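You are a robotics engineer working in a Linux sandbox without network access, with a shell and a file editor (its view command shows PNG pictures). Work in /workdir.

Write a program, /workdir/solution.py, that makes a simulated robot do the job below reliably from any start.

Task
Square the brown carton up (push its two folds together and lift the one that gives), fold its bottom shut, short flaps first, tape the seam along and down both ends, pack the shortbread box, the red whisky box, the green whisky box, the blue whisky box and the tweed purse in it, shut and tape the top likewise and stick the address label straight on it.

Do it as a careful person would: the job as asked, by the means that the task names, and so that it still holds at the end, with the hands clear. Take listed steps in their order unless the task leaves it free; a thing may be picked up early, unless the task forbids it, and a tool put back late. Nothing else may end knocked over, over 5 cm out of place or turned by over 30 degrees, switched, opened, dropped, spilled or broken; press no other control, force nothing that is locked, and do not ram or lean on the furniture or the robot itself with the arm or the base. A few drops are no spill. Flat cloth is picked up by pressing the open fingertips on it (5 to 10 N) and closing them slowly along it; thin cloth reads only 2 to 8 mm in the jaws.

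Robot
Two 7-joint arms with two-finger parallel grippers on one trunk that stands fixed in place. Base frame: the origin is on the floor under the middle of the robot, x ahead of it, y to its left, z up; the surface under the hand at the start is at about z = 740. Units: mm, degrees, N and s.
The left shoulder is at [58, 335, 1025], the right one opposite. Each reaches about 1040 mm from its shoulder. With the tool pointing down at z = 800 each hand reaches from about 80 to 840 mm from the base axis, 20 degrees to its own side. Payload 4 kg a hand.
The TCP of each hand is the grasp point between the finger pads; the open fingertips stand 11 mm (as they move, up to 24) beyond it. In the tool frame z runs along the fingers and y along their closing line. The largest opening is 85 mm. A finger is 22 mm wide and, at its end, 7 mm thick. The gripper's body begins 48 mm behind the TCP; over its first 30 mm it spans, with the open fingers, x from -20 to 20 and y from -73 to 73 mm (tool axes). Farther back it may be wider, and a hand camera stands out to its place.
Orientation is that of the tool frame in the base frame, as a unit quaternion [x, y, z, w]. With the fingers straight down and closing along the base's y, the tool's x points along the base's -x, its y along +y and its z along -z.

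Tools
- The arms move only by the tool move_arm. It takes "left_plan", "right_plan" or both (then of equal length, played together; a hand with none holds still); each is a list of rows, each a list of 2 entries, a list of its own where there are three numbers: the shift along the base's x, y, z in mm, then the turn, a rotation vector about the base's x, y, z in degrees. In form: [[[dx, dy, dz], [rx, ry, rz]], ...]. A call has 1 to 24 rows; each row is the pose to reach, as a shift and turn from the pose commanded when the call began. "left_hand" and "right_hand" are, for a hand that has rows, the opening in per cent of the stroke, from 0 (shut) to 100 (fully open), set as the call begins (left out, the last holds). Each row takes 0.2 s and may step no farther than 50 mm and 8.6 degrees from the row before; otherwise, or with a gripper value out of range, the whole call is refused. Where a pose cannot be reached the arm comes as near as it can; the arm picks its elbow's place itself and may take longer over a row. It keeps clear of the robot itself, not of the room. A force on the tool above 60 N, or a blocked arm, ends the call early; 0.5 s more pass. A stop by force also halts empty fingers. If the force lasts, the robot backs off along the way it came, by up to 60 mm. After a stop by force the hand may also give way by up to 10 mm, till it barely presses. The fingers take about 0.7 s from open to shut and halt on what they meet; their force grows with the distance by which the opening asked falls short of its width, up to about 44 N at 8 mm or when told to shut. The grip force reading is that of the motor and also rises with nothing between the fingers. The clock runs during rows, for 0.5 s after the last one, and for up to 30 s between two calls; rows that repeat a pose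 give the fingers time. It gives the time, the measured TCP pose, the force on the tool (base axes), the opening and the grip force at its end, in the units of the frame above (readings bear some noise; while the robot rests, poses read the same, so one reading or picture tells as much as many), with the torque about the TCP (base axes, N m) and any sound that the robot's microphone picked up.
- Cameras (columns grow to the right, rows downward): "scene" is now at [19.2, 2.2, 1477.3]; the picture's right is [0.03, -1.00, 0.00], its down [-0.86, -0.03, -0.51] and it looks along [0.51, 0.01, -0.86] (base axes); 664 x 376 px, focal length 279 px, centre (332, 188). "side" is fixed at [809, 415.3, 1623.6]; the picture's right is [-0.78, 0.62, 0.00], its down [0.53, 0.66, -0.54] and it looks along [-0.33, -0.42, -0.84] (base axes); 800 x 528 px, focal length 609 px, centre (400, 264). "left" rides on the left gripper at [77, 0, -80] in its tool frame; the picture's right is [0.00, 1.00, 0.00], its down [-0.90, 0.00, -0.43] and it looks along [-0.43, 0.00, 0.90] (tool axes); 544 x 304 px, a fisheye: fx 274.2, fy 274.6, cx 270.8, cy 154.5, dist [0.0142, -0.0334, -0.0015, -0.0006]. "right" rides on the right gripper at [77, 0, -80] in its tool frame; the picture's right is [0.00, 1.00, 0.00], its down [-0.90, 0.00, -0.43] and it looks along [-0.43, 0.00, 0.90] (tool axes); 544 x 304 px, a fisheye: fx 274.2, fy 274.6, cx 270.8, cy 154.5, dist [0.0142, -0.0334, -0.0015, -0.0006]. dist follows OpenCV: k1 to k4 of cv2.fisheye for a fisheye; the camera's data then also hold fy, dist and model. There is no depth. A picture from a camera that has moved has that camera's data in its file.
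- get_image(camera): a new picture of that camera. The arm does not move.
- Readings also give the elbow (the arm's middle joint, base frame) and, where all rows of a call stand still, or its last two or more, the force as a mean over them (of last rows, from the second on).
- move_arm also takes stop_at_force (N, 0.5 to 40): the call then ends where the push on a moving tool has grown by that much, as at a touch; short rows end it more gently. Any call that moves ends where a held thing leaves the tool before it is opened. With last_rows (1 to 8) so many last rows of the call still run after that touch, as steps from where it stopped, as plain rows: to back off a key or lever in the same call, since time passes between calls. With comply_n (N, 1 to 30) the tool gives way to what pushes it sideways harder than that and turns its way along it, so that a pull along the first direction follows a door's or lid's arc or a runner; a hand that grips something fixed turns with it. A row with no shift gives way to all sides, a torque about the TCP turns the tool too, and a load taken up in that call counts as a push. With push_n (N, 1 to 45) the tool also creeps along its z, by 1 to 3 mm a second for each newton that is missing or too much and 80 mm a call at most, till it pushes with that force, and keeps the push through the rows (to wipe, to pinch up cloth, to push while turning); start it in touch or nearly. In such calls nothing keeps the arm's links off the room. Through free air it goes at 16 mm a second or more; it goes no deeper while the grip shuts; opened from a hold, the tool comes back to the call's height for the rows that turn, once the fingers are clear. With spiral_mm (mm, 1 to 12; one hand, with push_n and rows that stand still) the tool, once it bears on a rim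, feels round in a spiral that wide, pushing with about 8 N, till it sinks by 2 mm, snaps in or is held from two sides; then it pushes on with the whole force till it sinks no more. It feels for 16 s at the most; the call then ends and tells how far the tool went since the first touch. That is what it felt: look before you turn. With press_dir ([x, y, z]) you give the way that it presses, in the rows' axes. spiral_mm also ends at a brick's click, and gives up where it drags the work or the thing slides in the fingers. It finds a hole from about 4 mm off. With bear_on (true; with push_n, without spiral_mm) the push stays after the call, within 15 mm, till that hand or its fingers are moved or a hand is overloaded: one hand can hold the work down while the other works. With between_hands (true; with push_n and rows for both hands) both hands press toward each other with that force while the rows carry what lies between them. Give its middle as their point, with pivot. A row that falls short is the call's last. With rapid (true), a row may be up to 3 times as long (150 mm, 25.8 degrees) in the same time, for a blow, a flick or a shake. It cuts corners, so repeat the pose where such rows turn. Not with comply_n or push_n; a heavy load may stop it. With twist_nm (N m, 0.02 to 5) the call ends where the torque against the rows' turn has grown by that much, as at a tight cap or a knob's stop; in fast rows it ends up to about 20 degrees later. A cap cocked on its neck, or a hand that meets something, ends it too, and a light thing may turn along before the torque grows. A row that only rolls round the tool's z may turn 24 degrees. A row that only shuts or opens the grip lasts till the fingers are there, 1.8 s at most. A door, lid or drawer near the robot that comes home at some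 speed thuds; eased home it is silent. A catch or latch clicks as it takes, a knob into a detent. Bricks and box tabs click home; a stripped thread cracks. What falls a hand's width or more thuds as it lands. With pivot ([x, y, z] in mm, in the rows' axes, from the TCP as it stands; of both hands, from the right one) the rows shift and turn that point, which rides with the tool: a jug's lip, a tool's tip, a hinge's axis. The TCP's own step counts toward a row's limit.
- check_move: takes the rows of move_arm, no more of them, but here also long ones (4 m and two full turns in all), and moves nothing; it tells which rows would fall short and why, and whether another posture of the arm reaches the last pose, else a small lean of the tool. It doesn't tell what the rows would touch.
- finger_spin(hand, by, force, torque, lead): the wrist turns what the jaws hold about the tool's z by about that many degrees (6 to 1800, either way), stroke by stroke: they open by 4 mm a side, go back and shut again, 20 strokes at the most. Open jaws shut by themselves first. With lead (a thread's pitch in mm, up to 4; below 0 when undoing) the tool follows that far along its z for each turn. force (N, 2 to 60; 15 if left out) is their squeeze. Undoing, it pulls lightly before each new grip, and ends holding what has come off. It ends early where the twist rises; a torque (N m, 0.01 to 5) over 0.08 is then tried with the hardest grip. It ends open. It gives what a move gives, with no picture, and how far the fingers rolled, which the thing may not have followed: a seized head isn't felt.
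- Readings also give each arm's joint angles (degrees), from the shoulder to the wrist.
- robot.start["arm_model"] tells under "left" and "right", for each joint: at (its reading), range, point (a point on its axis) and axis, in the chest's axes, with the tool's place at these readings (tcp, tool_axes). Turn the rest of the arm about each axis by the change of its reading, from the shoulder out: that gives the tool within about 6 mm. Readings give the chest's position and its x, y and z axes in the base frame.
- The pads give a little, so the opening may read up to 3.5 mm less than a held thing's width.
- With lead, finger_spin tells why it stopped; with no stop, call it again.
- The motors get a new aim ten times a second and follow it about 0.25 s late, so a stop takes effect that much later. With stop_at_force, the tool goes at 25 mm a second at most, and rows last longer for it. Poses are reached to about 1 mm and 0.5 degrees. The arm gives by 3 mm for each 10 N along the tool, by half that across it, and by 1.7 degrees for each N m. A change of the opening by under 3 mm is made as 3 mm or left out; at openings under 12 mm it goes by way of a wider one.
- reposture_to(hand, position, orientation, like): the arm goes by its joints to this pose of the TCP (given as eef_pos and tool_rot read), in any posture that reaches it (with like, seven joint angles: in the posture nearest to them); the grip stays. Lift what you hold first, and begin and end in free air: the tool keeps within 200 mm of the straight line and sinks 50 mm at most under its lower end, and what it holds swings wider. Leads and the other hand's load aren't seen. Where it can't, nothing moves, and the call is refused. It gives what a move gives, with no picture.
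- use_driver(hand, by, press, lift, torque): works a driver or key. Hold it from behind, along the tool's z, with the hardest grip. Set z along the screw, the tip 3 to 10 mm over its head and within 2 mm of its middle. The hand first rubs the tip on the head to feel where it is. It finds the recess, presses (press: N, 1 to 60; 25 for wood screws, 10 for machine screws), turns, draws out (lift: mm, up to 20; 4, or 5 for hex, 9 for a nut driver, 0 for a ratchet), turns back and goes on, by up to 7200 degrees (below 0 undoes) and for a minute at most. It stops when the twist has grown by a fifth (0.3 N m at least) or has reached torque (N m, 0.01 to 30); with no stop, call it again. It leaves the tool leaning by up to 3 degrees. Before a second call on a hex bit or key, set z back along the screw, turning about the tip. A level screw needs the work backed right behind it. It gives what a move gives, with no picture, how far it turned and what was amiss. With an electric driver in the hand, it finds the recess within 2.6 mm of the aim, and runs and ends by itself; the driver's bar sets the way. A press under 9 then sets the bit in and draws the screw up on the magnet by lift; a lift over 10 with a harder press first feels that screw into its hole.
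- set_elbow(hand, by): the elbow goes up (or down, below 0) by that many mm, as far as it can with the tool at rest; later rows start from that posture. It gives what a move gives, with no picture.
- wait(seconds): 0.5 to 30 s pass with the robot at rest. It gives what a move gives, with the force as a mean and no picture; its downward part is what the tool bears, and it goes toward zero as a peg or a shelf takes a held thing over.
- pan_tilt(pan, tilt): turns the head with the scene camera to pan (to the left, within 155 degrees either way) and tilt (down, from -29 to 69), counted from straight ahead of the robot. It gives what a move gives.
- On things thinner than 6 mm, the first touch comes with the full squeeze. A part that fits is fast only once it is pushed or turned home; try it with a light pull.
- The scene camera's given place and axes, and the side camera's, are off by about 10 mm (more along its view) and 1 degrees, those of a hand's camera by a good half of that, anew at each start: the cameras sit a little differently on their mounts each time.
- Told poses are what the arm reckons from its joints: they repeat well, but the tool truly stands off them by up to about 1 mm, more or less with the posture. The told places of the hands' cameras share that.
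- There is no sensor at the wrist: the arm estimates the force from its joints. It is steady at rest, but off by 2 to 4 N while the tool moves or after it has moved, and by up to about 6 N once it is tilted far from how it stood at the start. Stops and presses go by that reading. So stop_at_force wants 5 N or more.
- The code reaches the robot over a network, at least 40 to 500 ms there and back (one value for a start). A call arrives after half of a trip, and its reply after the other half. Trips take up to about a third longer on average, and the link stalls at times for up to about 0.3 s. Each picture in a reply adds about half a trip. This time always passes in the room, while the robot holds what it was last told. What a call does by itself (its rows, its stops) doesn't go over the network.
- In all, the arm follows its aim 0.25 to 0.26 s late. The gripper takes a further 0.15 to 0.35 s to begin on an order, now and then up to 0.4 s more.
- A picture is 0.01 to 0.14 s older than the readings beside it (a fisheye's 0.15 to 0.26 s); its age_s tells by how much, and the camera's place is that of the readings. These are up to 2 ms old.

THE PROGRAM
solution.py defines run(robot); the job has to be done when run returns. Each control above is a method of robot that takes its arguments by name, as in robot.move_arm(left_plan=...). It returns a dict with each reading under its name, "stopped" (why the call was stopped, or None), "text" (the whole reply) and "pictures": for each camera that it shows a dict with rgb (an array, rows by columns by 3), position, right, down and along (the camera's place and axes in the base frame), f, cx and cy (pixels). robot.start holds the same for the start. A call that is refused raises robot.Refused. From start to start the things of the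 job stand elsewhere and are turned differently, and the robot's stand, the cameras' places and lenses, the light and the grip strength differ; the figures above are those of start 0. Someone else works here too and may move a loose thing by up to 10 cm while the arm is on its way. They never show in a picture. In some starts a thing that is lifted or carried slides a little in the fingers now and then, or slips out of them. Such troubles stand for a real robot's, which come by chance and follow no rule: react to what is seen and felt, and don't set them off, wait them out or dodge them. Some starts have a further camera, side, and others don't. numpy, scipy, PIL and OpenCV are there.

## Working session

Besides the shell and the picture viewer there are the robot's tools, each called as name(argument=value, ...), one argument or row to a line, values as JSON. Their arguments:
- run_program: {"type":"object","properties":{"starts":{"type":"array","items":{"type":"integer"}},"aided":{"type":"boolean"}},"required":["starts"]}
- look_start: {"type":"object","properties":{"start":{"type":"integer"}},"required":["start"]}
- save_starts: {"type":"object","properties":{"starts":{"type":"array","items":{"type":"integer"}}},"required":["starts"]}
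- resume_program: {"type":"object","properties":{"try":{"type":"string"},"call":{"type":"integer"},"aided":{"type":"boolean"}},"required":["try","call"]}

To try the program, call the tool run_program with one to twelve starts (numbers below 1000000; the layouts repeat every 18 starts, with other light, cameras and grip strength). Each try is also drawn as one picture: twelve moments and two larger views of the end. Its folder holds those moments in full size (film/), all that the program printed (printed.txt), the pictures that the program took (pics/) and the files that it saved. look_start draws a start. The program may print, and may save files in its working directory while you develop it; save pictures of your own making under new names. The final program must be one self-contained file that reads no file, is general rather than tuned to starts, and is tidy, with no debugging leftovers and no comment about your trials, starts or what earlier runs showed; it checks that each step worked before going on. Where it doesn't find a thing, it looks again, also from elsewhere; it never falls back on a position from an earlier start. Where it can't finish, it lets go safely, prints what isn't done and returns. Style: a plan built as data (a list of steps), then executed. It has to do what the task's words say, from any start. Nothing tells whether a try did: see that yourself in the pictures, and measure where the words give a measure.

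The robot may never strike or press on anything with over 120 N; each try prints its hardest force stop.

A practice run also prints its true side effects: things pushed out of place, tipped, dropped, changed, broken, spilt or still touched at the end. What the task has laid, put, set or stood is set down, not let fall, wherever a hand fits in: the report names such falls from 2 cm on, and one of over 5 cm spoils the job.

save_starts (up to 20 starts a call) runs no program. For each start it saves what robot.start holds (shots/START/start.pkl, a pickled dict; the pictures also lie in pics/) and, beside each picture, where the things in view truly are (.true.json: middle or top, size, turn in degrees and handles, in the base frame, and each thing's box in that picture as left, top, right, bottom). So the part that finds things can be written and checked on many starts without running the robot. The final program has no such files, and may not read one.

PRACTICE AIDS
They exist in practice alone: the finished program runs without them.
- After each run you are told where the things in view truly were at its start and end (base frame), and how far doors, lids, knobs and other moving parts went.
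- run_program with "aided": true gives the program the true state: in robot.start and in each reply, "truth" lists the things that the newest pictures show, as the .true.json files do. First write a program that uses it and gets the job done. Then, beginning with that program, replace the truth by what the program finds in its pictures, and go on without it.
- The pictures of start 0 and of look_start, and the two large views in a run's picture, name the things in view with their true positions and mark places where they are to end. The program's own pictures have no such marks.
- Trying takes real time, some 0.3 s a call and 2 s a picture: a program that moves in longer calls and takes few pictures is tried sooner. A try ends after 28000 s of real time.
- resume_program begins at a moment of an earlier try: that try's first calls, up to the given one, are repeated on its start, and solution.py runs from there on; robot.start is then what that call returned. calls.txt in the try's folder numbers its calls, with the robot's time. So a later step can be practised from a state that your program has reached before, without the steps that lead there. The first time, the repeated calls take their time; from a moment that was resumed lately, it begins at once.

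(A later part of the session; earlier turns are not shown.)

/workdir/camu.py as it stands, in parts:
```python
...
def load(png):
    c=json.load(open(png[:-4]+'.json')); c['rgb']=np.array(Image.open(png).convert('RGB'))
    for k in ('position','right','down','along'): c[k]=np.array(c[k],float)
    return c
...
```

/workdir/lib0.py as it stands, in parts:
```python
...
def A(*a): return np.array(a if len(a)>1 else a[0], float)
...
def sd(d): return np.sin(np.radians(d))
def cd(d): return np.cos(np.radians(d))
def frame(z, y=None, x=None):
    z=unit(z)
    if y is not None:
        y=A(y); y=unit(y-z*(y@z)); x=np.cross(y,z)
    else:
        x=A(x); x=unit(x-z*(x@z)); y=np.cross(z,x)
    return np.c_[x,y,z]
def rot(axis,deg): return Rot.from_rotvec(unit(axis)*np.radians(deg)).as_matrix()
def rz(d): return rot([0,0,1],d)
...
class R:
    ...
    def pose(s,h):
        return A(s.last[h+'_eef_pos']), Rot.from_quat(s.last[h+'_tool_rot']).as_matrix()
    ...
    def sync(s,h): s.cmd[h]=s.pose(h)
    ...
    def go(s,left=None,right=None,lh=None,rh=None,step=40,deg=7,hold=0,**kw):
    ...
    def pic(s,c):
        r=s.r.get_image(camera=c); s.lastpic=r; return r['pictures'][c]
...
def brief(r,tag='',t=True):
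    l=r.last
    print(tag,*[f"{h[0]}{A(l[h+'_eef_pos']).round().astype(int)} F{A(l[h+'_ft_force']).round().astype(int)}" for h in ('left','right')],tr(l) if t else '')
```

resume_program(
  try="010_start0",
  call=4,
  aided=true,
)

```text
start 0: the program ran to its end; ended at 64 s after 9 calls; force stops 0; side effects: parcel right is still touched; parcel left is still touched; picture: runs/011_start0/film.png
truly, at the start (base frame, mm): brown carton middle [483.0, -17.0, 742.0], turned -86.0 degrees; shortbread box middle [566.0, 215.0, 758.0], turned -105.0 degrees; brown carton inside top [439.0, -21.0, 818.0], turned -86.0 degrees; whisky box middle [333.0, 197.0, 758.0], turned 94.0 degrees; whisky box middle [403.0, 183.0, 758.0], turned -85.0 degrees; whisky box middle [678.0, 57.0, 758.0], turned -149.0 degrees; tweed purse middle [722.0, 212.0, 752.0], turned 54.0 degrees; address label middle [710.0, -386.0, 815.0], turned -101.0 degrees; brown carton back bottom flap middle [406.0, -173.0, 751.0], turned to 0.0 degrees (shut 90.0, open 0.0); brown carton back wall middle [495.0, -167.0, 751.0], turned to 178.0 degrees (shut 90.0, open 0.0); blue connector middle [495.0, 341.0, 748.0], turned 176.0 degrees; red connector middle [445.0, 344.0, 748.0], turned 176.0 degrees; white connector middle [395.0, 347.0, 748.0], turned 176.0 degrees; brown carton back top flap middle [583.0, -160.0, 751.0], turned to 0.0 degrees (shut 90.0, open 0.0); yellow connector middle [348.0, 350.0, 748.0], turned 176.0 degrees; red tape gun middle [486.0, -361.0, 769.0], turned -9.0 degrees
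truly, at the end (base frame, mm): brown carton middle [483.0, 10.0, 787.0], turned -85.0 degrees; shortbread box middle [566.0, 215.0, 758.0], turned -105.0 degrees; brown carton inside top [436.0, 37.0, 857.0], turned -85.0 degrees; whisky box middle [333.0, 197.0, 758.0], turned 94.0 degrees; whisky box middle [403.0, 183.0, 758.0], turned -85.0 degrees; whisky box middle [678.0, 57.0, 758.0], turned -149.0 degrees; tweed purse middle [722.0, 212.0, 752.0], turned 54.0 degrees; address label middle [710.0, -386.0, 815.0], turned -101.0 degrees; brown carton left wall middle [480.0, 44.0, 778.0], turned to 2.1 degrees (shut 90.0, open 0.0); brown carton right wall middle [496.0, -158.0, 865.0], turned to 2.0 degrees (shut 90.0, open 0.0); brown carton left top flap middle [564.0, 51.0, 778.0], turned to 0.0 degrees (shut 90.0, open 0.0); brown carton left bottom flap middle [395.0, 37.0, 778.0], turned to 0.0 degrees (shut 90.0, open 0.0); brown carton right bottom flap middle [411.0, -164.0, 865.0], turned to -0.0 degrees (shut 90.0, open 0.0); brown carton back wall middle [493.0, -123.0, 856.0], turned to 178.0 degrees (shut 90.0, open 0.0); brown carton right top flap middle [581.0, -151.0, 865.0], turned to -0.0 degrees (shut 90.0, open 0.0); brown carton front top flap middle [571.0, 17.0, 787.0], turned to -0.0 degrees (shut 90.0, open 0.0)
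truly, parts that move: brown carton back bottom flap turns from 90 (shut) to 0 (open) degrees: 0 at the start, 0 to 0 on the way, 0 at the end; brown carton back wall turns from 90 (shut) to 0 (open) degrees: 178 at the start, 178 to 178 on the way, 178 at the end; brown carton back top flap turns from 90 (shut) to 0 (open) degrees: 0 at the start, 0 to 0 on the way, 0 at the end; brown carton left wall turns from 90 (shut) to 0 (open) degrees: 2 at the start, 2 to 2.1 on the way, 2.1 at the end; brown carton left bottom flap turns from 90 (shut) to 0 (open) degrees: 0 at the start, 0 to 0 on the way, 0 at the end; brown carton left top flap turns from 90 (shut) to 0 (open) degrees: 0 at the start, 0 to 0 on the way, 0 at the end; brown carton front bottom flap turns from 90 (shut) to 0 (open) degrees: 0 at the start, 0 to 0 on the way, -0 at the end; brown carton front top flap turns from 90 (shut) to 0 (open) degrees: 0 at the start, 0 to 0 on the way, -0 at the end
 l[475 104 764] F[-2 17  3] r[ 502 -286  765] F[  0 -14  -1] Bb=0 Bw=178 C[483,-16,742]y-86t0 Fb=0 Ft=0 Lb=0 Lt=0 Lw=2 in[439,-20,818]
10 l[475 104 764] F[-2 20  4] r[ 501 -285  783] F[  3 -19  -2] Bb=0 Bw=178 C[483,-16,747]y-86t3 Fb=0 Ft=0 Lb=0 Lt=0 Lw=2 in[438,-16,824]
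15 l[475 105 764] F[-2 21  4] r[ 501 -284  796] F[  1 -22   0] Bb=0 Bw=178 C[483,-16,751]y-86t5 Fb=0 Ft=0 Lb=0 Lt=0 Lw=2 in[438,-12,828]
20 l[475 105 764] F[-2 21  4] r[ 501 -282  809] F[  2 -24   0] Bb=0 Bw=178 C[483,-15,755]y-86t7 Fb=0 Ft=0 Lb=0 Lt=0 Lw=2 in[438,-9,831]
25 l[475 106 764] F[-4 40  8] r[ 503 -278  823] F[  2 -43   5] Bb=0 Bw=178 C[484,-13,759]y-86t9 Fb=0 Ft=0 Lb=0 Lt=0 Lw=2 in[438,-4,835]
  ! ['stopped in row 4 (right hand): the arm was blocked (hand on something outside)']
30 l[475 106 764] F[-1  3  0] r[ 508 -277  834] F[0 0 0] Bb=0 Bw=178 C[485,-14,762]y-85t11 Fb=0 Ft=0 Lb=0 Lt=0 Lw=2 in[440,-3,838]
rel l[474 120 763] F[-2 20  2] r[ 500 -237  915] F[  4 -33  13] Bb=0 Bt=0 Bw=178 C[483,8,787]y-85t24 Fb=0 Ft=-0 Lb=0 Lt=0 Lw=2 in[436,36,857]
 l[474 121 763] F[-2 22  4] r[ 500 -235  914] F[  3 -31  12] Bb=0 Bt=0 Bw=178 C[483,10,787]y-85t24 Fb=-0 Ft=-0 Lb=0 Lt=0 Lw=2 in[436,37,857]
```

```bash
cd /workdir/runs; for r in 008 009 010 011; do awk '{printf "%s ", $2}' ${r}_start0/calls.txt; echo; done
```

```text
10.1 20.4 22.1 23.4 23.5 24.4 25.6 26.7 27.9 29.1 30.3 31.5 32.7 33.9 35.1 36.3 36.4 
10.1 20.4 22.1 23.4 23.5 24.4 25.6 26.7 27.9 29.1 30.3 31.5 32.7 33.9 35.1 36.3 36.4 37.6 38.8 40.0 41.2 42.4 43.6 45.3 45.4 
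14.4 27.1 28.8 29.9 31.3 32.7 34.1 35.9 38.2 38.3 
14.4 27.1 28.8 29.9 31.3 32.7 33.9 35.1 36.5 38.4 43.0 43.1 63.7 
```

```bash
cd /workdir && cat lib0.py && cat t4.py && ls runs
```

```text
import numpy as np, json, pickle, time
from scipy.spatial.transform import Rotation as Rot
np.set_printoptions(precision=1, suppress=True, linewidth=160)
def A(*a): return np.array(a if len(a)>1 else a[0], float)
X,Y,Z=np.eye(3)
def unit(v): v=A(v); return v/np.linalg.norm(v)
def sd(d): return np.sin(np.radians(d))
def cd(d): return np.cos(np.radians(d))
def frame(z, y=None, x=None):
    z=unit(z)
    if y is not None:
        y=A(y); y=unit(y-z*(y@z)); x=np.cross(y,z)
    else:
        x=A(x); x=unit(x-z*(x@z)); y=np.cross(z,x)
    return np.c_[x,y,z]
def rot(axis,deg): return Rot.from_rotvec(unit(axis)*np.radians(deg)).as_matrix()
def rz(d): return rot([0,0,1],d)
DOWN=frame([0,0,-1],y=[0,1,0])
# ---- kinematics (S-R-S)
LO=A(-175,-126,-175,2,-175,-117,-175); HI=A(175,126,175,145,175,117,175)
SIGN={'left':A(-1,1,1,1,1,1,1),'right':A(1,1,-1,1,-1,1,-1)}
SH={'left':A(60,330,1025),'right':A(60,-330,1025)}
L1,L2,L3=420.8,314.4,309.5
def _Rz(t):
    c,s,o,l=np.cos(t),np.sin(t),0*t,0*t+1; return np.stack([c,-s,o,s,c,o,o,o,l],-1).reshape(t.shape+(3,3))
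def _Ry(t):
    c,s,o,l=np.cos(t),np.sin(t),0*t,0*t+1; return np.stack([c,o,s,o,l,o,-s,o,c],-1).reshape(t.shape+(3,3))
FLIP=np.diag([-1.,-1,1])
def fk(h,q):
    t=np.radians(np.asarray(q,float))*SIGN[h]; Rm=np.eye(3); ax=[]; Rs=[]
    for i in range(7):
        Rm=Rm@(_Ry if i%2 else _Rz)(t[...,i]); ax.append(Rm[...,:,1 if i%2 else 2]*SIGN[h][i]); Rs.append(Rm)
    E=SH[h]+L1*Rs[1][...,:,2]; W=E+L2*Rs[3][...,:,2]; P=W+L3*Rm[...,:,2]
    return P,Rm@FLIP,E,W,np.stack(ax,-2)
def wrap(d): return (d+180)%360-180
def iks(h,p,Rm,step=6):
    W=p-L3*Rm[:,2]; d=W-SH[h]; D=np.linalg.norm(d)
    c4=(D*D-L1*L1-L2*L2)/(2*L1*L2)
    if abs(c4)>1: return np.zeros((0,7))
    q4=np.arccos(c4); n=d/D; e1=unit(Z-n*n[2]); e2=np.cross(n,e1)
    al=(L1*L1+D*D-L2*L2)/(2*D); rr=np.sqrt(L1*L1-al*al); sw=np.radians(np.arange(-180,180,step))
    u=(al*n+rr*(np.cos(sw)[:,None]*e1+np.sin(sw)[:,None]*e2))/L1; f=(d-u*L1)/L2; out=[]
    for s2 in (1,-1):
        t2=s2*np.arccos(np.clip(u[:,2],-1,1)); t1=np.arctan2(s2*u[:,1],s2*u[:,0]); R2=_Rz(t1)@_Ry(t2)
        fl=np.einsum('nji,nj->ni',R2,f); t3=np.arctan2(fl[:,1],fl[:,0]); R4=R2@_Rz(t3)@_Ry(q4+0*t3)
        M=R4.transpose(0,2,1)@(Rm@FLIP)
        for s6 in (1,-1):
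            t6=s6*np.arccos(np.clip(M[:,2,2],-1,1)); t5=np.arctan2(s6*M[:,1,2],s6*M[:,0,2]); t7=np.arctan2(s6*M[:,2,1],-s6*M[:,2,0])
            out.append(np.degrees(np.stack([t1,t2,t3,q4+0*t3,t5,t6,t7],-1))*SIGN[h])
    q=np.concatenate(out); return q[((q>=LO)&(q<=HI)).all(1)]
def follow(h,q,poses):
    q=np.array(q,float); out=[]
    for p,Rm in poses:
        for it in range(3):
            P,T,E,W,ax=fk(h,q); o=np.stack([SH[h]+0*E]*3+[E]*2+[W]*2,-2)
            J=np.concatenate([np.cross(ax,P[...,None,:]-o)/300,ax],-1)
            e=np.concatenate([(p-P)/300,Rot.from_matrix(Rm@np.swapaxes(T,-1,-2)).as_rotvec()],-1)
            q=q+np.degrees(J@np.linalg.solve(np.swapaxes(J,-1,-2)@J+1e-3*np.eye(6),e[...,None]))[...,0]
        out.append(q)
    return np.array(out)
def margin(q): return np.minimum(q-LO,HI-q).min(-1)
def dense(poses,step=40,deg=7):
    out=[poses[0]]
    for p,Rm in poses[1:]:
        p0,R0=out[-1]; rv=Rot.from_matrix(Rm@R0.T).as_rotvec()
        k=max(1,int(np.ceil(max(np.linalg.norm(p-p0)/step,np.degrees(np.linalg.norm(rv))/deg))))
        out+=[(p0+(p-p0)*j/k,Rot.from_rotvec(rv*j/k).as_matrix()@R0) for j in range(1,k+1)]
    return out
def posture(h,poses,qnow=None,info=False,push=None):
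    q=iks(h,*poses[0]); sg=1 if h=='left' else -1
    if not len(q): return None
    Q=follow(h,q,dense(poses)); P,T,E,W,ax=fk(h,Q)
    m=margin(Q).min(0); cost=np.maximum(0,25-m)**2*0.1
    cost+=np.maximum(0,330-sg*E[...,1]).max(0)*0.1+np.maximum(0,1150-E[...,2]).max(0)*0.1+np.maximum(0,sg*E[...,1]-450).max(0)*0.03+np.maximum(0,-E[...,0]).max(0)*0.1
    cost+=np.abs(np.diff(Q,axis=0)).max((0,2),initial=0)*0.3+30*(q[:,1]<0)
    if push is not None: cost+=2*np.maximum(0,50-9000/np.abs(np.cross(ax[-1,:,4:6],333*T[-1,:,None,:,2])@push).max(-1))
    if qnow is not None: cost+=np.abs(q-qnow).max(1)*0.05
    k=cost.argmin()
    return (q[k],m[k],Q[:,k],cost[k]) if info else q[k]
class R:
    def __init__(s,robot):
        s.r=robot; s.last=robot.start; s.cmd={}
        for h in ('left','right'): s.sync(h)
    def pose(s,h):
        return A(s.last[h+'_eef_pos']), Rot.from_quat(s.last[h+'_tool_rot']).as_matrix()
    def q(s,h): return A(s.last[h+'_joint angles'])
    def F(s,h): return A(s.last[h+'_ft_force'])
    def sync(s,h): s.cmd[h]=s.pose(h)
    def show(s,tag=''):
        l=s.last
        for h in ('left','right'):
            print(tag,h[0],'t',l['time'],l[h+'_eef_pos'],'F',l[h+'_ft_force'],'w',l[h+'_grip_width'],'q',l[h+'_joint angles'],l['stopped'] or '')
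    def rp(s,h,*poses,push=None):
        poses=[(A(p),T) for p,T in poses]; q,m,_,c=posture(h,poses,s.q(h),True,push); p,Rm=poses[0]; t=s.last['time']
        s.last=s.r.reposture_to(hand=h,position=p.tolist(),orientation=Rot.from_matrix(Rm).as_quat().tolist(),like=q.tolist()); s.sync(h)
        print('rp',h,q.round(),'got',s.q(h).round(),'margin',round(m),'dt',round(s.last['time']-t,1),s.last['stopped'] or '')
    def go(s,left=None,right=None,lh=None,rh=None,step=40,deg=7,hold=0,**kw):
        tg={h:(v if isinstance(v,list) else [v]) for h,v in (('left',left),('right',right)) if v is not None}
        n=len(next(iter(tg.values())))
        cur={h:s.cmd[h] for h in tg}; rows={h:[] for h in tg}
        for i in range(n):
            nx={h:(A(tg[h][i][0]) if tg[h][i][0] is not None else cur[h][0], tg[h][i][1] if tg[h][i][1] is not None else cur[h][1]) for h in tg}
            k=1
            for h in tg:
                k=max(k,int(np.ceil(np.linalg.norm(nx[h][0]-cur[h][0])/step)),int(np.ceil(np.degrees(Rot.from_matrix(nx[h][1]@cur[h][1].T).magnitude())/deg)))
            for h in tg:
                rv=Rot.from_matrix(nx[h][1]@cur[h][1].T).as_rotvec()
                for j in range(1,k+1):
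                    rows[h].append((cur[h][0]+(nx[h][0]-cur[h][0])*j/k, Rot.from_rotvec(rv*j/k).as_matrix()@cur[h][1]))
            cur=nx
        for h in tg: rows[h]+= [rows[h][-1]]*hold
        N=len(next(iter(rows.values())))
        for a in range(0,N,24):
            args=dict(kw)
            for h in tg:
                p0,R0=s.cmd[h]
                args[h+'_plan']=[[(p-p0).tolist(),np.degrees(Rot.from_matrix(Rm@R0.T).as_rotvec()).tolist()] for p,Rm in rows[h][a:a+24]]
            if a==0:
                if lh is not None: args['left_hand']=lh
                if rh is not None: args['right_hand']=rh
            s.last=s.r.move_arm(**args)
            for h in tg: s.cmd[h]=rows[h][a:a+24][-1]
            ex=[l for l in s.last['text'].split('\n') if not l.startswith(('time','left_','right_','chest','head','stops so')) and 'joints allow' not in l]
            if ex: print('  !',[e.replace('the force on the tool changed by as much as was asked','force').split('; the commanded')[0] for e in ex])
            if s.last['stopped'] or any(np.linalg.norm(s.cmd[h][0]-s.pose(h)[0])>15 for h in tg):
                for h in tg: s.sync(h)
                break
        return s.last
    def pic(s,c):
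        r=s.r.get_image(camera=c); s.lastpic=r; return r['pictures'][c]
def tr(reply,pref='brown carton'):
    out=[]
    for t in reply.get('truth',[]):
        n=t['name']
        if 'connector' in n or 'stave' in n or not (n.startswith(pref) or 'tape' in n and 'gun' not in n): continue
        n=n.replace('brown carton','C').replace(' flap','').replace('bottom','b').replace('top','t')
        if 'now' in t: out.append(f"{n[2].upper()}{n[-1] if 'wall' not in n else 'w'}={t['now']:.0f}")
        elif n=='C': out.append(f"C{t['centre']}y{t['yaw']:.0f}t{t['tilt']}")
        elif n=='C inside': out.append(f"in{t['top']}")
        else: out.append(str(t))
    return ' '.join(sorted(out)).replace('.0','').replace(', ',',')
def thing(reply,name): return [t for t in reply['truth'] if t['name']==name]
def brief(r,tag='',t=True):
    l=r.last
    print(tag,*[f"{h[0]}{A(l[h+'_eef_pos']).round().astype(int)} F{A(l[h+'_ft_force']).round().astype(int)}" for h in ('left','right')],tr(l) if t else '')
def run(robot):
    r=R(robot)
    C=A(483,-17,740)
    a=rz(-86)[:,0]; b=np.cross(Z,a)     # a: to the right fold, b: to the top flaps
    RL=frame(-Z,x=-a); RR=frame(-Z,x=a)
    TIP=23.5
    def L(s,h,t=0): T=rot(b,-t)@RL; return (C+a*s+Z*h-T@A(-11,0,TIP),T)
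    def Rr(s,h): return (C+a*s-b*0+Z*h-RR@A(-11,0,TIP),RR)
    r.cmd={'left':L(-115,1),'right':Rr(264,1)}
    r.go(left=L(-100,1),right=Rr(250,1),step=5); brief(r)
    for th,d in ((10,12),(15,12),(20,12),(25,11),(30,10),(35,8),(45,5),(55,4),(65,3),(75,2),(85,2),(95,2),(105,2)):
        t=np.clip((th-45)*0.9,0,38)
        r.go(left=L(-110+d,1+t*0.9,t),right=Rr(110+150*cd(th)-d,150*sd(th)-6),hold=1,step=8); brief(r,th)
        if r.last['stopped']: break
        if th in (45,85,105): r.pic('side')
    r.go(right=Rr(190,144),step=5); brief(r,'rel'); r.pic('side')
    r.last=robot.wait(seconds=20); brief(r)
002_start0
003_start0
004_start0
005_start0
006_start0
007_start0
008_start0
009_start0
010_start0
011_start0
```

View /workdir/start0/pics/000_side.png

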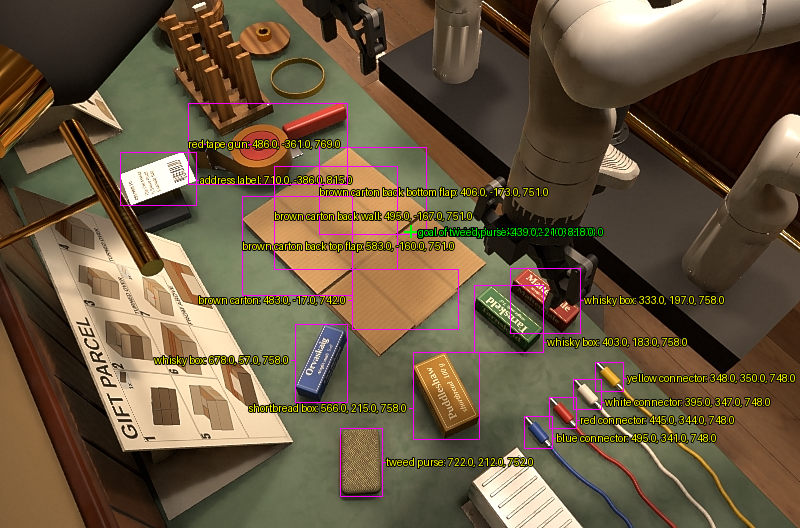

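View /workdir/start0/pics/000_scene.png

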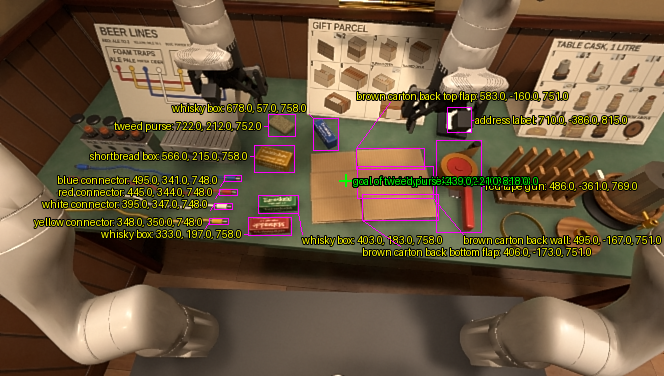

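```bash
cd /workdir && cat runs/010_start0/calls.txt | cut -c1-200 | head -20; cat runs/010_start0/printed.txt | cut -c1-250 | head -30; python3 - <<'E'
import pickle
s=pickle.load(open('/workdir/shots/0/start.pkl','rb'))
import json
t=json.load(open('/workdir/shots/0/pics/000_scene.true.json')) if False else None
import glob
f=glob.glob('/workdir/shots/0/pics/*side.true.json')[0]
t=json.load(open(f))
for x in (t if isinstance(t,list) else t['things']):
    if 'carton' in x['name']: print({k:v for k,v in x.items() if k!='box'})
E
```

```text
1 14.4 s reposture_to
2 27.1 s reposture_to
3 28.8 s move_arm
4 29.9 s move_arm
5 31.3 s move_arm
6 32.7 s move_arm
7 34.1 s move_arm
8 35.9 s move_arm
9 38.2 s move_arm
10 38.3 s get_image
rp left [  28.   26.    0.   89.    0.   65. -122.] got [  29.   26.    1.   88.   -0.   66. -121.] margin 42 dt 14.4 
rp right [ -5.  22. -14.  92.   6.  67. -96.] got [ -3.  22. -11.  91.   5.  67. -95.] margin 38 dt 12.7 
 l[474 109 764] F[0 2 1] r[ 502 -290  765] F[1 0 1] Bb=0 Bt=0 Bw=178 C[483,-17,742]y-86t0 Fb=0 Lb=0 Lt=0 Lw=2 in[439,-21,818]
8 l[475 104 764] F[-2 15  2] r[ 502 -287  765] F[  0 -11   0] Bb=0 Bw=178 C[483,-16,742]y-86t0 Fb=0 Ft=0 Lb=0 Lt=0 Lw=2 in[439,-20,818]
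    369.6
12 l[475 104 764] F[-2 20  3] r[ 501 -286  777] F[  3 -17  -2] Bb=0 Bw=178 C[483,-17,745]y-86t2 Fb=0 Ft=0 Lb=0 Lt=0 Lw=2 in[439,-17,822]
    369.1
16 l[475 104 764] F[-3 26  5] r[ 502 -286  788] F[  2 -22  -1] Bb=0 Bw=178 C[483,-16,749]y-86t4 Fb=0 Ft=0 Lb=0 Lt=0 Lw=2 in[438,-15,825]
    368.3
20 l[476 103 764] F[-7 54 12] r[ 502 -284  793] F[  2 -45   6] Bb=-0 Bw=167 C[484,-17,742]y-86t0 Fb=0 Ft=0 Lb=-0 Lt=-0 Lw=13 in[439,-20,818]
    365.6
  ! ['stopped in row 6 (left hand): the arm was blocked (hand on something outside)']
24 l[474 102 764] F[0 2 0] r[ 507 -286  789] F[1 0 0] Bb=-0 Bw=175 C[484,-18,746]y-85t2 Fb=0 Ft=0 Lb=-0 Lt=-0 Lw=5 in[439,-19,823]
    366.6
{'name': 'brown carton', 'centre': [483.0, -17.0, 742.0], 'size': [220.0, 101.0, 4.0], 'yaw': -86.0, 'tilt': 0, 'foot_top_z': [740.0, 743.0]}
{'name': 'brown carton inside', 'top': [439.0, -21.0, 818.0], 'size': [208.0, 138.0], 'yaw': -86.0}
{'name': 'brown carton back bottom flap', 'centre': [406.0, -173.0, 751.0], 'handles': [[379.0, -211.0, 751.0]], 'moves': 'turns', 'axis': [0.08, -1.0, 0.0], 'pivot': [444.0, -171.0, 751.0], 'now': 0.0, 'shut_open': [90.0, 0.0]}
{'name': 'brown carton back wall', 'centre': [495.0, -167.0, 751.0], 'moves': 'turns', 'axis': [-1.0, -0.08, 0.0], 'pivot': [503.0, -276.0, 749.0], 'now': 178.0, 'shut_open': [90.0, 0.0]}
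{'name': 'brown carton back top flap', 'centre': [583.0, -160.0, 751.0], 'handles': [[613.0, -158.0, 751.0]], 'moves': 'turns', 'axis': [-0.08, 1.0, 0.0], 'pivot': [545.0, -163.0, 751.0], 'now': 0.0, 'shut_open': [90.0, 0.0]}
```

```bash
cd /workdir && cat >> lib0.py <<'E'
def ang(r,n='left wall'):
    t=[t for t in r.last.get('truth',[]) if t['name']=='brown carton '+n]
    return t[0]['now'] if t else None
E
sed -i 's/={t\[.now.\]:.0f}/={t["now"]:.1f}/' lib0.py && grep -n "now" lib0.py | head -3
cat > t5.py <<'E'
def run(robot):
    r=R(robot)
    C=A(483,-17,740)
    a=rz(-86)[:,0]; b=np.cross(Z,a)     # a: to the right fold, b: to the top flaps
    RL=frame(-Z,x=-a); RR=frame(-Z,x=a)
    TIP=23.5
    def L(s,h,t=0): T=rot(b,-t)@RL; return (C+a*s+Z*h-T@A(-11,0,TIP),T)
    def Rr(s,h,t=0): T=rot(b,t)@RR; return (C+a*s+Z*h-T@A(-11,0,TIP),T)
    print((L(0,0,8)[1][:,2]@a),(Rr(0,0,-8)[1][:,2]@a))
    tl,tR=8,-8
    r.go(left=L(-115,3.7,tl),right=Rr(266,1,tR),step=5); brief(r)
    for d,h in ((4,1),(8,3),(11,5),(14,7),(17,9),(20,11),(23,13)):
        r.go(left=L(-110+d,3.7,tl),right=Rr(260-d,h,tR),hold=1,step=8); brief(r,(d,h))
        if r.last['stopped'] or ang(r)>8: break
    r.pic('side')
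E
cat lib0.py t5.py > solution.py
```

```text
69:def posture(h,poses,qnow=None,info=False,push=None):
77:    if qnow is not None: cost+=np.abs(q-qnow).max(1)*0.05
137:        if 'now' in t: out.append(f"{n[2].upper()}{n[-1] if 'wall' not in n else 'w'}={t["now"]:.1f}")
```

resume_program(
  try="010_start0",
  call=4,
  aided=true,
)

```text
start 0: the program ran to its end; ended at 39 s after 9 calls; force stops 1, the hardest at 63 N; side effects: parcel back is still touched; parcel left is still touched; picture: runs/012_start0/film.png
truly, at the start (base frame, mm): brown carton middle [483.0, -17.0, 742.0], turned -86.0 degrees; shortbread box middle [566.0, 215.0, 758.0], turned -105.0 degrees; brown carton inside top [439.0, -21.0, 818.0], turned -86.0 degrees; whisky box middle [333.0, 197.0, 758.0], turned 94.0 degrees; whisky box middle [403.0, 183.0, 758.0], turned -85.0 degrees; whisky box middle [678.0, 57.0, 758.0], turned -149.0 degrees; tweed purse middle [722.0, 212.0, 752.0], turned 54.0 degrees; address label middle [710.0, -386.0, 815.0], turned -101.0 degrees; brown carton back bottom flap middle [406.0, -173.0, 751.0], turned to 0.0 degrees (shut 90.0, open 0.0); brown carton back wall middle [495.0, -167.0, 751.0], turned to 178.0 degrees (shut 90.0, open 0.0); blue connector middle [495.0, 341.0, 748.0], turned 176.0 degrees; red connector middle [445.0, 344.0, 748.0], turned 176.0 degrees; white connector middle [395.0, 347.0, 748.0], turned 176.0 degrees; brown carton back top flap middle [583.0, -160.0, 751.0], turned to 0.0 degrees (shut 90.0, open 0.0); yellow connector middle [348.0, 350.0, 748.0], turned 176.0 degrees; red tape gun middle [486.0, -361.0, 769.0], turned -9.0 degrees
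truly, at the end (base frame, mm): brown carton middle [483.0, -18.0, 742.0], turned -86.0 degrees; shortbread box middle [566.0, 215.0, 758.0], turned -105.0 degrees; brown carton inside top [439.0, -21.0, 819.0], turned -86.0 degrees; whisky box middle [333.0, 197.0, 758.0], turned 94.0 degrees; whisky box middle [403.0, 183.0, 758.0], turned -85.0 degrees; whisky box middle [678.0, 57.0, 758.0], turned -149.0 degrees; tweed purse middle [722.0, 212.0, 752.0], turned 54.0 degrees; address label middle [710.0, -386.0, 815.0], turned -101.0 degrees; red tape gun middle [486.0, -362.0, 769.0], turned -9.0 degrees; brown carton right wall middle [496.0, -203.0, 744.0], turned to 2.0 degrees (shut 90.0, open 0.0); brown carton left wall middle [481.0, 17.0, 748.0], turned to 2.0 degrees (shut 90.0, open 0.0); brown carton back wall middle [494.0, -167.0, 751.0], turned to 178.0 degrees (shut 90.0, open 0.0); brown carton right bottom flap middle [411.0, -208.0, 744.0], turned to -0.0 degrees (shut 90.0, open 0.0); brown carton right top flap middle [581.0, -196.0, 744.0], turned to -0.0 degrees (shut 90.0, open 0.0); brown carton left top flap middle [565.0, 23.0, 748.0], turned to -0.0 degrees (shut 90.0, open 0.0); brown carton left bottom flap middle [396.0, 11.0, 748.0], turned to -0.0 degrees (shut 90.0, open 0.0)
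truly, parts that move: brown carton back bottom flap turns from 90 (shut) to 0 (open) degrees: 0 at the start, 0 to 0 on the way, 0 at the end; brown carton back wall turns from 90 (shut) to 0 (open) degrees: 178 at the start, 174.1 to 178 on the way, 178 at the end; brown carton back top flap turns from 90 (shut) to 0 (open) degrees: 0 at the start, 0 to 0 on the way, 0 at the end; brown carton left wall turns from 90 (shut) to 0 (open) degrees: 2 at the start, 2 to 5.9 on the way, 2 at the end; brown carton left bottom flap turns from 90 (shut) to 0 (open) degrees: 0 at the start, 0 to 0 on the way, -0 at the end; brown carton left top flap turns from 90 (shut) to 0 (open) degrees: 0 at the start, 0 to 0 on the way, -0 at the end; brown carton front bottom flap turns from 90 (shut) to 0 (open) degrees: 0 at the start, 0 to 0 on the way, 0 at the end; brown carton front top flap turns from 90 (shut) to 0 (open) degrees: 0 at the start, 0 to 0 on the way, 0 at the end
0.13917310096006544 0.13917310096006544
 l[474 112 766] F[ 0  1 -2] r[ 502 -291  766] F[ 0  1 -1] Bb=0 Bt=0 Bw=178 C[483,-17,742]y-86t0 Ft=0 Lb=0 Lt=0 Lw=2 in[439,-21,818]
(4, 1) l[475 107 766] F[-2  8  1] r[ 500 -285  766] F[ 0 -6  0] Bb=0 Bt=0 Bw=178 C[483,-17,742]y-86t0 Fb=0 Lb=0 Lt=0 Lw=2 in[439,-20,818]
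(8, 3) l[475 106 766] F[-2 13  2] r[ 500 -285  767] F[  0 -11   0] Bb=0 Bt=0 Bw=178 C[483,-17,742]y-86t0 Fb=0 Lb=0 Lt=0 Lw=2 in[439,-20,819]
(11, 5) l[475 106 766] F[-3 18  4] r[ 500 -285  769] F[  1 -15  -1] Bb=0 Bt=0 Bw=178 C[483,-17,743]y-86t0 Fb=0 Lb=0 Lt=0 Lw=2 in[439,-19,819]
(14, 7) l[475 106 766] F[-4 22  5] r[ 500 -285  771] F[  2 -20  -1] Bb=0 Bt=0 Bw=178 C[483,-17,743]y-86t1 Fb=0 Lb=0 Lt=0 Lw=2 in[439,-19,820]
(17, 9) l[475 106 766] F[-4 27  6] r[ 500 -284  773] F[  2 -24  -1] Bb=0 Bt=0 Bw=178 C[483,-17,744]y-86t1 Fb=0 Lb=0 Lt=0 Lw=2.1 in[439,-19,821]
(20, 11) l[475 106 766] F[-7 54 12] r[ 500 -284  776] F[  3 -50   3] Bb=-0 Bt=-0 Bw=174.1 C[483,-17,742]y-86t0 Ft=0 Lb=-0 Lt=-0 Lw=5.9 in[439,-20,818]
  ! ['stopped in row 2 (left hand): the force on the tool passed its limit at 63 N (the readings are from after the stop)']
(23, 13) l[475 106 765] F[-1  0  0] r[ 501 -284  777] F[1 0 0] Bb=0 Bt=0 Bw=178 C[483,-18,742]y-86t0 Ft=0 Lb=-0 Lt=-0 Lw=2 in[439,-21,819]
```

```bash
cd /workdir && cat > t5.py <<'E'
def run(robot):
    r=R(robot)
    C=A(483,-17,740)
    a=rz(-86)[:,0]; b=np.cross(Z,a)     # a: to the right fold, b: to the top flaps
    RL=frame(-Z,x=-a); RR=frame(-Z,x=a)
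    TIP=23.5
    def L(s,h,t=0): T=rot(b,-t)@RL; return (C+a*s+Z*h-T@A(-11,0,TIP),T)
    def Rr(s,h,t=0): T=rot(b,t)@RR; return (C+a*s+Z*h-T@A(-11,0,TIP),T)
    tl,tR=6,-4
    r.go(left=L(-115,3.2,tl),right=Rr(266,1,tR),step=5); brief(r)
    r.go(left=L(-104,3.2,tl),right=Rr(254,1,tR),step=5); brief(r)
    z0=[[0,0,0],[0,0,0]]
    for n,dz,k in ((40,12,8),(35,20,6),(25,25,6),(15,25,6)):
        r.last=robot.move_arm(left_plan=[z0]*k,right_plan=[[[0,0,dz*(i+1)/k],[0,0,0]] for i in range(k)],push_n=n,between_hands=True)
        brief(r,(n,dz,r.last['time'])); print([l for l in r.last['text'].split('\n') if not l.startswith(('time','left_','right_','chest','head'))])
        if r.last['stopped']: break
    r.pic('side')
E
cat lib0.py t5.py > solution.py
```

```text
(no output)
```

resume_program(
  try="010_start0",
  call=4,
  aided=true,
)

```text
start 0: the program ran to its end; ended at 40 s after 7 calls; force stops 0; side effects: parcel right is still touched; parcel left is still touched; picture: runs/013_start0/film.png
truly, at the start (base frame, mm): brown carton middle [483.0, -17.0, 742.0], turned -86.0 degrees; shortbread box middle [566.0, 215.0, 758.0], turned -105.0 degrees; brown carton inside top [439.0, -21.0, 818.0], turned -86.0 degrees; whisky box middle [333.0, 197.0, 758.0], turned 94.0 degrees; whisky box middle [403.0, 183.0, 758.0], turned -85.0 degrees; whisky box middle [678.0, 57.0, 758.0], turned -149.0 degrees; tweed purse middle [722.0, 212.0, 752.0], turned 54.0 degrees; address label middle [710.0, -386.0, 815.0], turned -101.0 degrees; brown carton back bottom flap middle [406.0, -173.0, 751.0], turned to 0.0 degrees (shut 90.0, open 0.0); brown carton back wall middle [495.0, -167.0, 751.0], turned to 178.0 degrees (shut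 90.0, open 0.0); blue connector middle [495.0, 341.0, 748.0], turned 176.0 degrees; red connector middle [445.0, 344.0, 748.0], turned 176.0 degrees; white connector middle [395.0, 347.0, 748.0], turned 176.0 degrees; brown carton back top flap middle [583.0, -160.0, 751.0], turned to 0.0 degrees (shut 90.0, open 0.0); yellow connector middle [348.0, 350.0, 748.0], turned 176.0 degrees; red tape gun middle [486.0, -361.0, 769.0], turned -9.0 degrees
truly, at the end (base frame, mm): brown carton middle [484.0, -30.0, 742.0], turned -86.0 degrees; shortbread box middle [566.0, 215.0, 758.0], turned -105.0 degrees; brown carton inside top [440.0, -33.0, 818.0], turned -86.0 degrees; whisky box middle [333.0, 197.0, 758.0], turned 94.0 degrees; whisky box middle [403.0, 183.0, 758.0], turned -85.0 degrees; whisky box middle [678.0, 57.0, 758.0], turned -149.0 degrees; tweed purse middle [722.0, 212.0, 752.0], turned 54.0 degrees; address label middle [710.0, -386.0, 815.0], turned -101.0 degrees; brown carton left wall middle [481.0, 20.0, 789.0], turned to 36.1 degrees (shut 90.0, open 0.0); brown carton right wall middle [497.0, -201.0, 786.0], turned to 36.0 degrees (shut 90.0, open 0.0); brown carton left bottom flap middle [396.0, 14.0, 789.0], turned to 0.0 degrees (shut 90.0, open 0.0); brown carton left top flap middle [565.0, 27.0, 789.0], turned to 0.0 degrees (shut 90.0, open 0.0); red tape gun middle [486.0, -362.0, 769.0], turned -9.0 degrees; brown carton back wall middle [494.0, -151.0, 834.0], turned to 144.0 degrees (shut 90.0, open 0.0); brown carton right bottom flap middle [413.0, -208.0, 786.0], turned to -0.0 degrees (shut 90.0, open 0.0); brown carton right top flap middle [582.0, -195.0, 786.0], turned to -0.0 degrees (shut 90.0, open 0.0)
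truly, parts that move: brown carton back bottom flap turns from 90 (shut) to 0 (open) degrees: 0 at the start, 0 to 0 on the way, 0 at the end; brown carton back wall turns from 90 (shut) to 0 (open) degrees: 178 at the start, 144 to 178 on the way, 144 at the end; brown carton back top flap turns from 90 (shut) to 0 (open) degrees: 0 at the start, 0 to 0 on the way, 0 at the end; brown carton left wall turns from 90 (shut) to 0 (open) degrees: 2 at the start, 2 to 36.1 on the way, 36.1 at the end; brown carton left bottom flap turns from 90 (shut) to 0 (open) degrees: 0 at the start, 0 to 0 on the way, 0 at the end; brown carton left top flap turns from 90 (shut) to 0 (open) degrees: 0 at the start, 0 to 0 on the way, 0 at the end; brown carton front bottom flap turns from 90 (shut) to 0 (open) degrees: 0 at the start, 0 to 0 on the way, 0 at the end; brown carton front top flap turns from 90 (shut) to 0 (open) degrees: 0 at the start, 0 to 0 on the way, 0 at the end
 l[474 111 765] F[ 0  0 -1] r[ 502 -292  765] F[0 2 0] Bb=0 Bt=0 Bw=178 C[483,-17,742]y-86t0 Ft=0 Lb=0 Lt=0 Lw=2 in[439,-21,818]
 l[475 106 765] F[-1 12  1] r[ 501 -286  766] F[  3 -10   0] Bb=0 Bt=0 Bw=178 C[483,-17,742]y-86t0 Fb=0 Lb=0 Lt=0 Lw=2 in[439,-20,818]
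(40, 12, 34.9) l[475 105 765] F[-4 41  8] r[ 500 -285  777] F[  4 -38   1] Bb=0 Bt=0 Bw=173.7 C[483,-17,742]y-86t0 Ft=0 Lb=0 Lt=0 Lw=6.3 in[439,-20,818]
["left joints allow a turn about the tool's z of: [350.0, -100.0]", "right joints allow a turn about the tool's z of: [130.0, -330.0]"]
(35, 20, 36.7) l[476 105 765] F[-3 37  7] r[ 500 -281  799] F[  1 -31   3] Bb=0 Bt=0 Bw=165.3 C[483,-17,742]y-86t0 Ft=0 Lb=0 Lt=0 Lw=14.8 in[439,-20,818]
["left joints allow a turn about the tool's z of: [350.0, -110.0]", "right joints allow a turn about the tool's z of: [130.0, -330.0]"]
(25, 25, 38.5) l[476 101 764] F[-3 25  4] r[ 501 -278  825] F[  2 -19   6] Bb=0 Bt=0 Bw=154.7 C[484,-22,742]y-86t0 Fb=0 Lb=0 Lt=0 Lw=25.4 in[440,-25,818]
["left joints allow a turn about the tool's z of: [350.0, -110.0]", "right joints allow a turn about the tool's z of: [140.0, -330.0]"]
(15, 25, 40.2) l[476  94 764] F[-3 13  1] r[ 501 -272  849] F[ 0 -8  2] Bb=0 Bt=0 Bw=144 C[484,-30,742]y-86t0 Fb=0 Lb=0 Lt=0 Lw=36.1 in[440,-33,818]
["left joints allow a turn about the tool's z of: [350.0, -110.0]", "right joints allow a turn about the tool's z of: [140.0, -330.0]"]
```

```bash
cd /workdir && cat > t5.py <<'E'
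def run(robot):
    r=R(robot)
    C=A(483,-17,740)
    a=rz(-86)[:,0]; b=np.cross(Z,a)     # a: to the right fold, b: to the top flaps
    RL=frame(-Z,x=-a); RR=frame(-Z,x=a)
    TIP=23.5
    def L(s,h,t=0): T=rot(b,-t)@RL; return (C+a*s+Z*h-T@A(-11,0,TIP),T)
    def Rr(s,h,t=0): T=rot(b,t)@RR; return (C+a*s+Z*h-T@A(-11,0,TIP),T)
    tl,tR=6,-4
    r.go(left=L(-115,3.2,tl),right=Rr(266,1,tR),step=5); brief(r)
    r.go(left=L(-104,3.2,tl),right=Rr(254,1,tR),step=5); brief(r)
    z0=[[0,0,0],[0,0,0]]
    for n,dz,k in ((40,12,8),(25,35,8),(8,10,4)):
        r.last=robot.move_arm(left_plan=[z0]*k,right_plan=[[[0,0,dz*(i+1)/k],[0,0,0]] for i in range(k)],push_n=n,between_hands=True)
        brief(r,(n,dz,r.last['time']))
        if r.last['stopped']: break
    r.sync('left'); r.sync('right')
    s0=(r.pose('left')[0]+r.pose('left')[1]@A(-11,0,TIP)-C)@a+110
    print('s0',s0)
    def pair(th):
        t=np.clip(6+(th-35)*0.62,6,60)
        return L(-111+s0,1+22*sd(t),t),Rr(110+s0+150*cd(th)+3*sd(th),150*sd(th)-5,0)
    for ths in ((30,35,40,45,50,55,60),(65,70,75,80,85,90)):
        P=[pair(t) for t in ths]
        r.go(left=[p[0] for p in P],right=[p[1] for p in P],step=15); brief(r,ths[-1])
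    r.pic('side')
    P=[pair(t) for t in (85,80,75,70,65,60,55,50)]
    r.go(right=[p[1] for p in P],step=15); brief(r,'back')
    P=[pair(t) for t in (60,70,80,90,95,100,105,110)]
    r.go(left=[pair(max(t,90))[0] for t in (60,70,80,90,95,100,105,110)],right=[p[1] for p in P],step=15); brief(r,110)
    r.pic('side')
    P=[pair(t) for t in (100,90,85,80,75,70,65,60)]
    r.go(right=[p[1] for p in P],step=15); brief(r,'back')
    r.last=robot.wait(seconds=20); brief(r)
    r.pic('side')
E
cat lib0.py t5.py > solution.py
```

```text
(no output)
```

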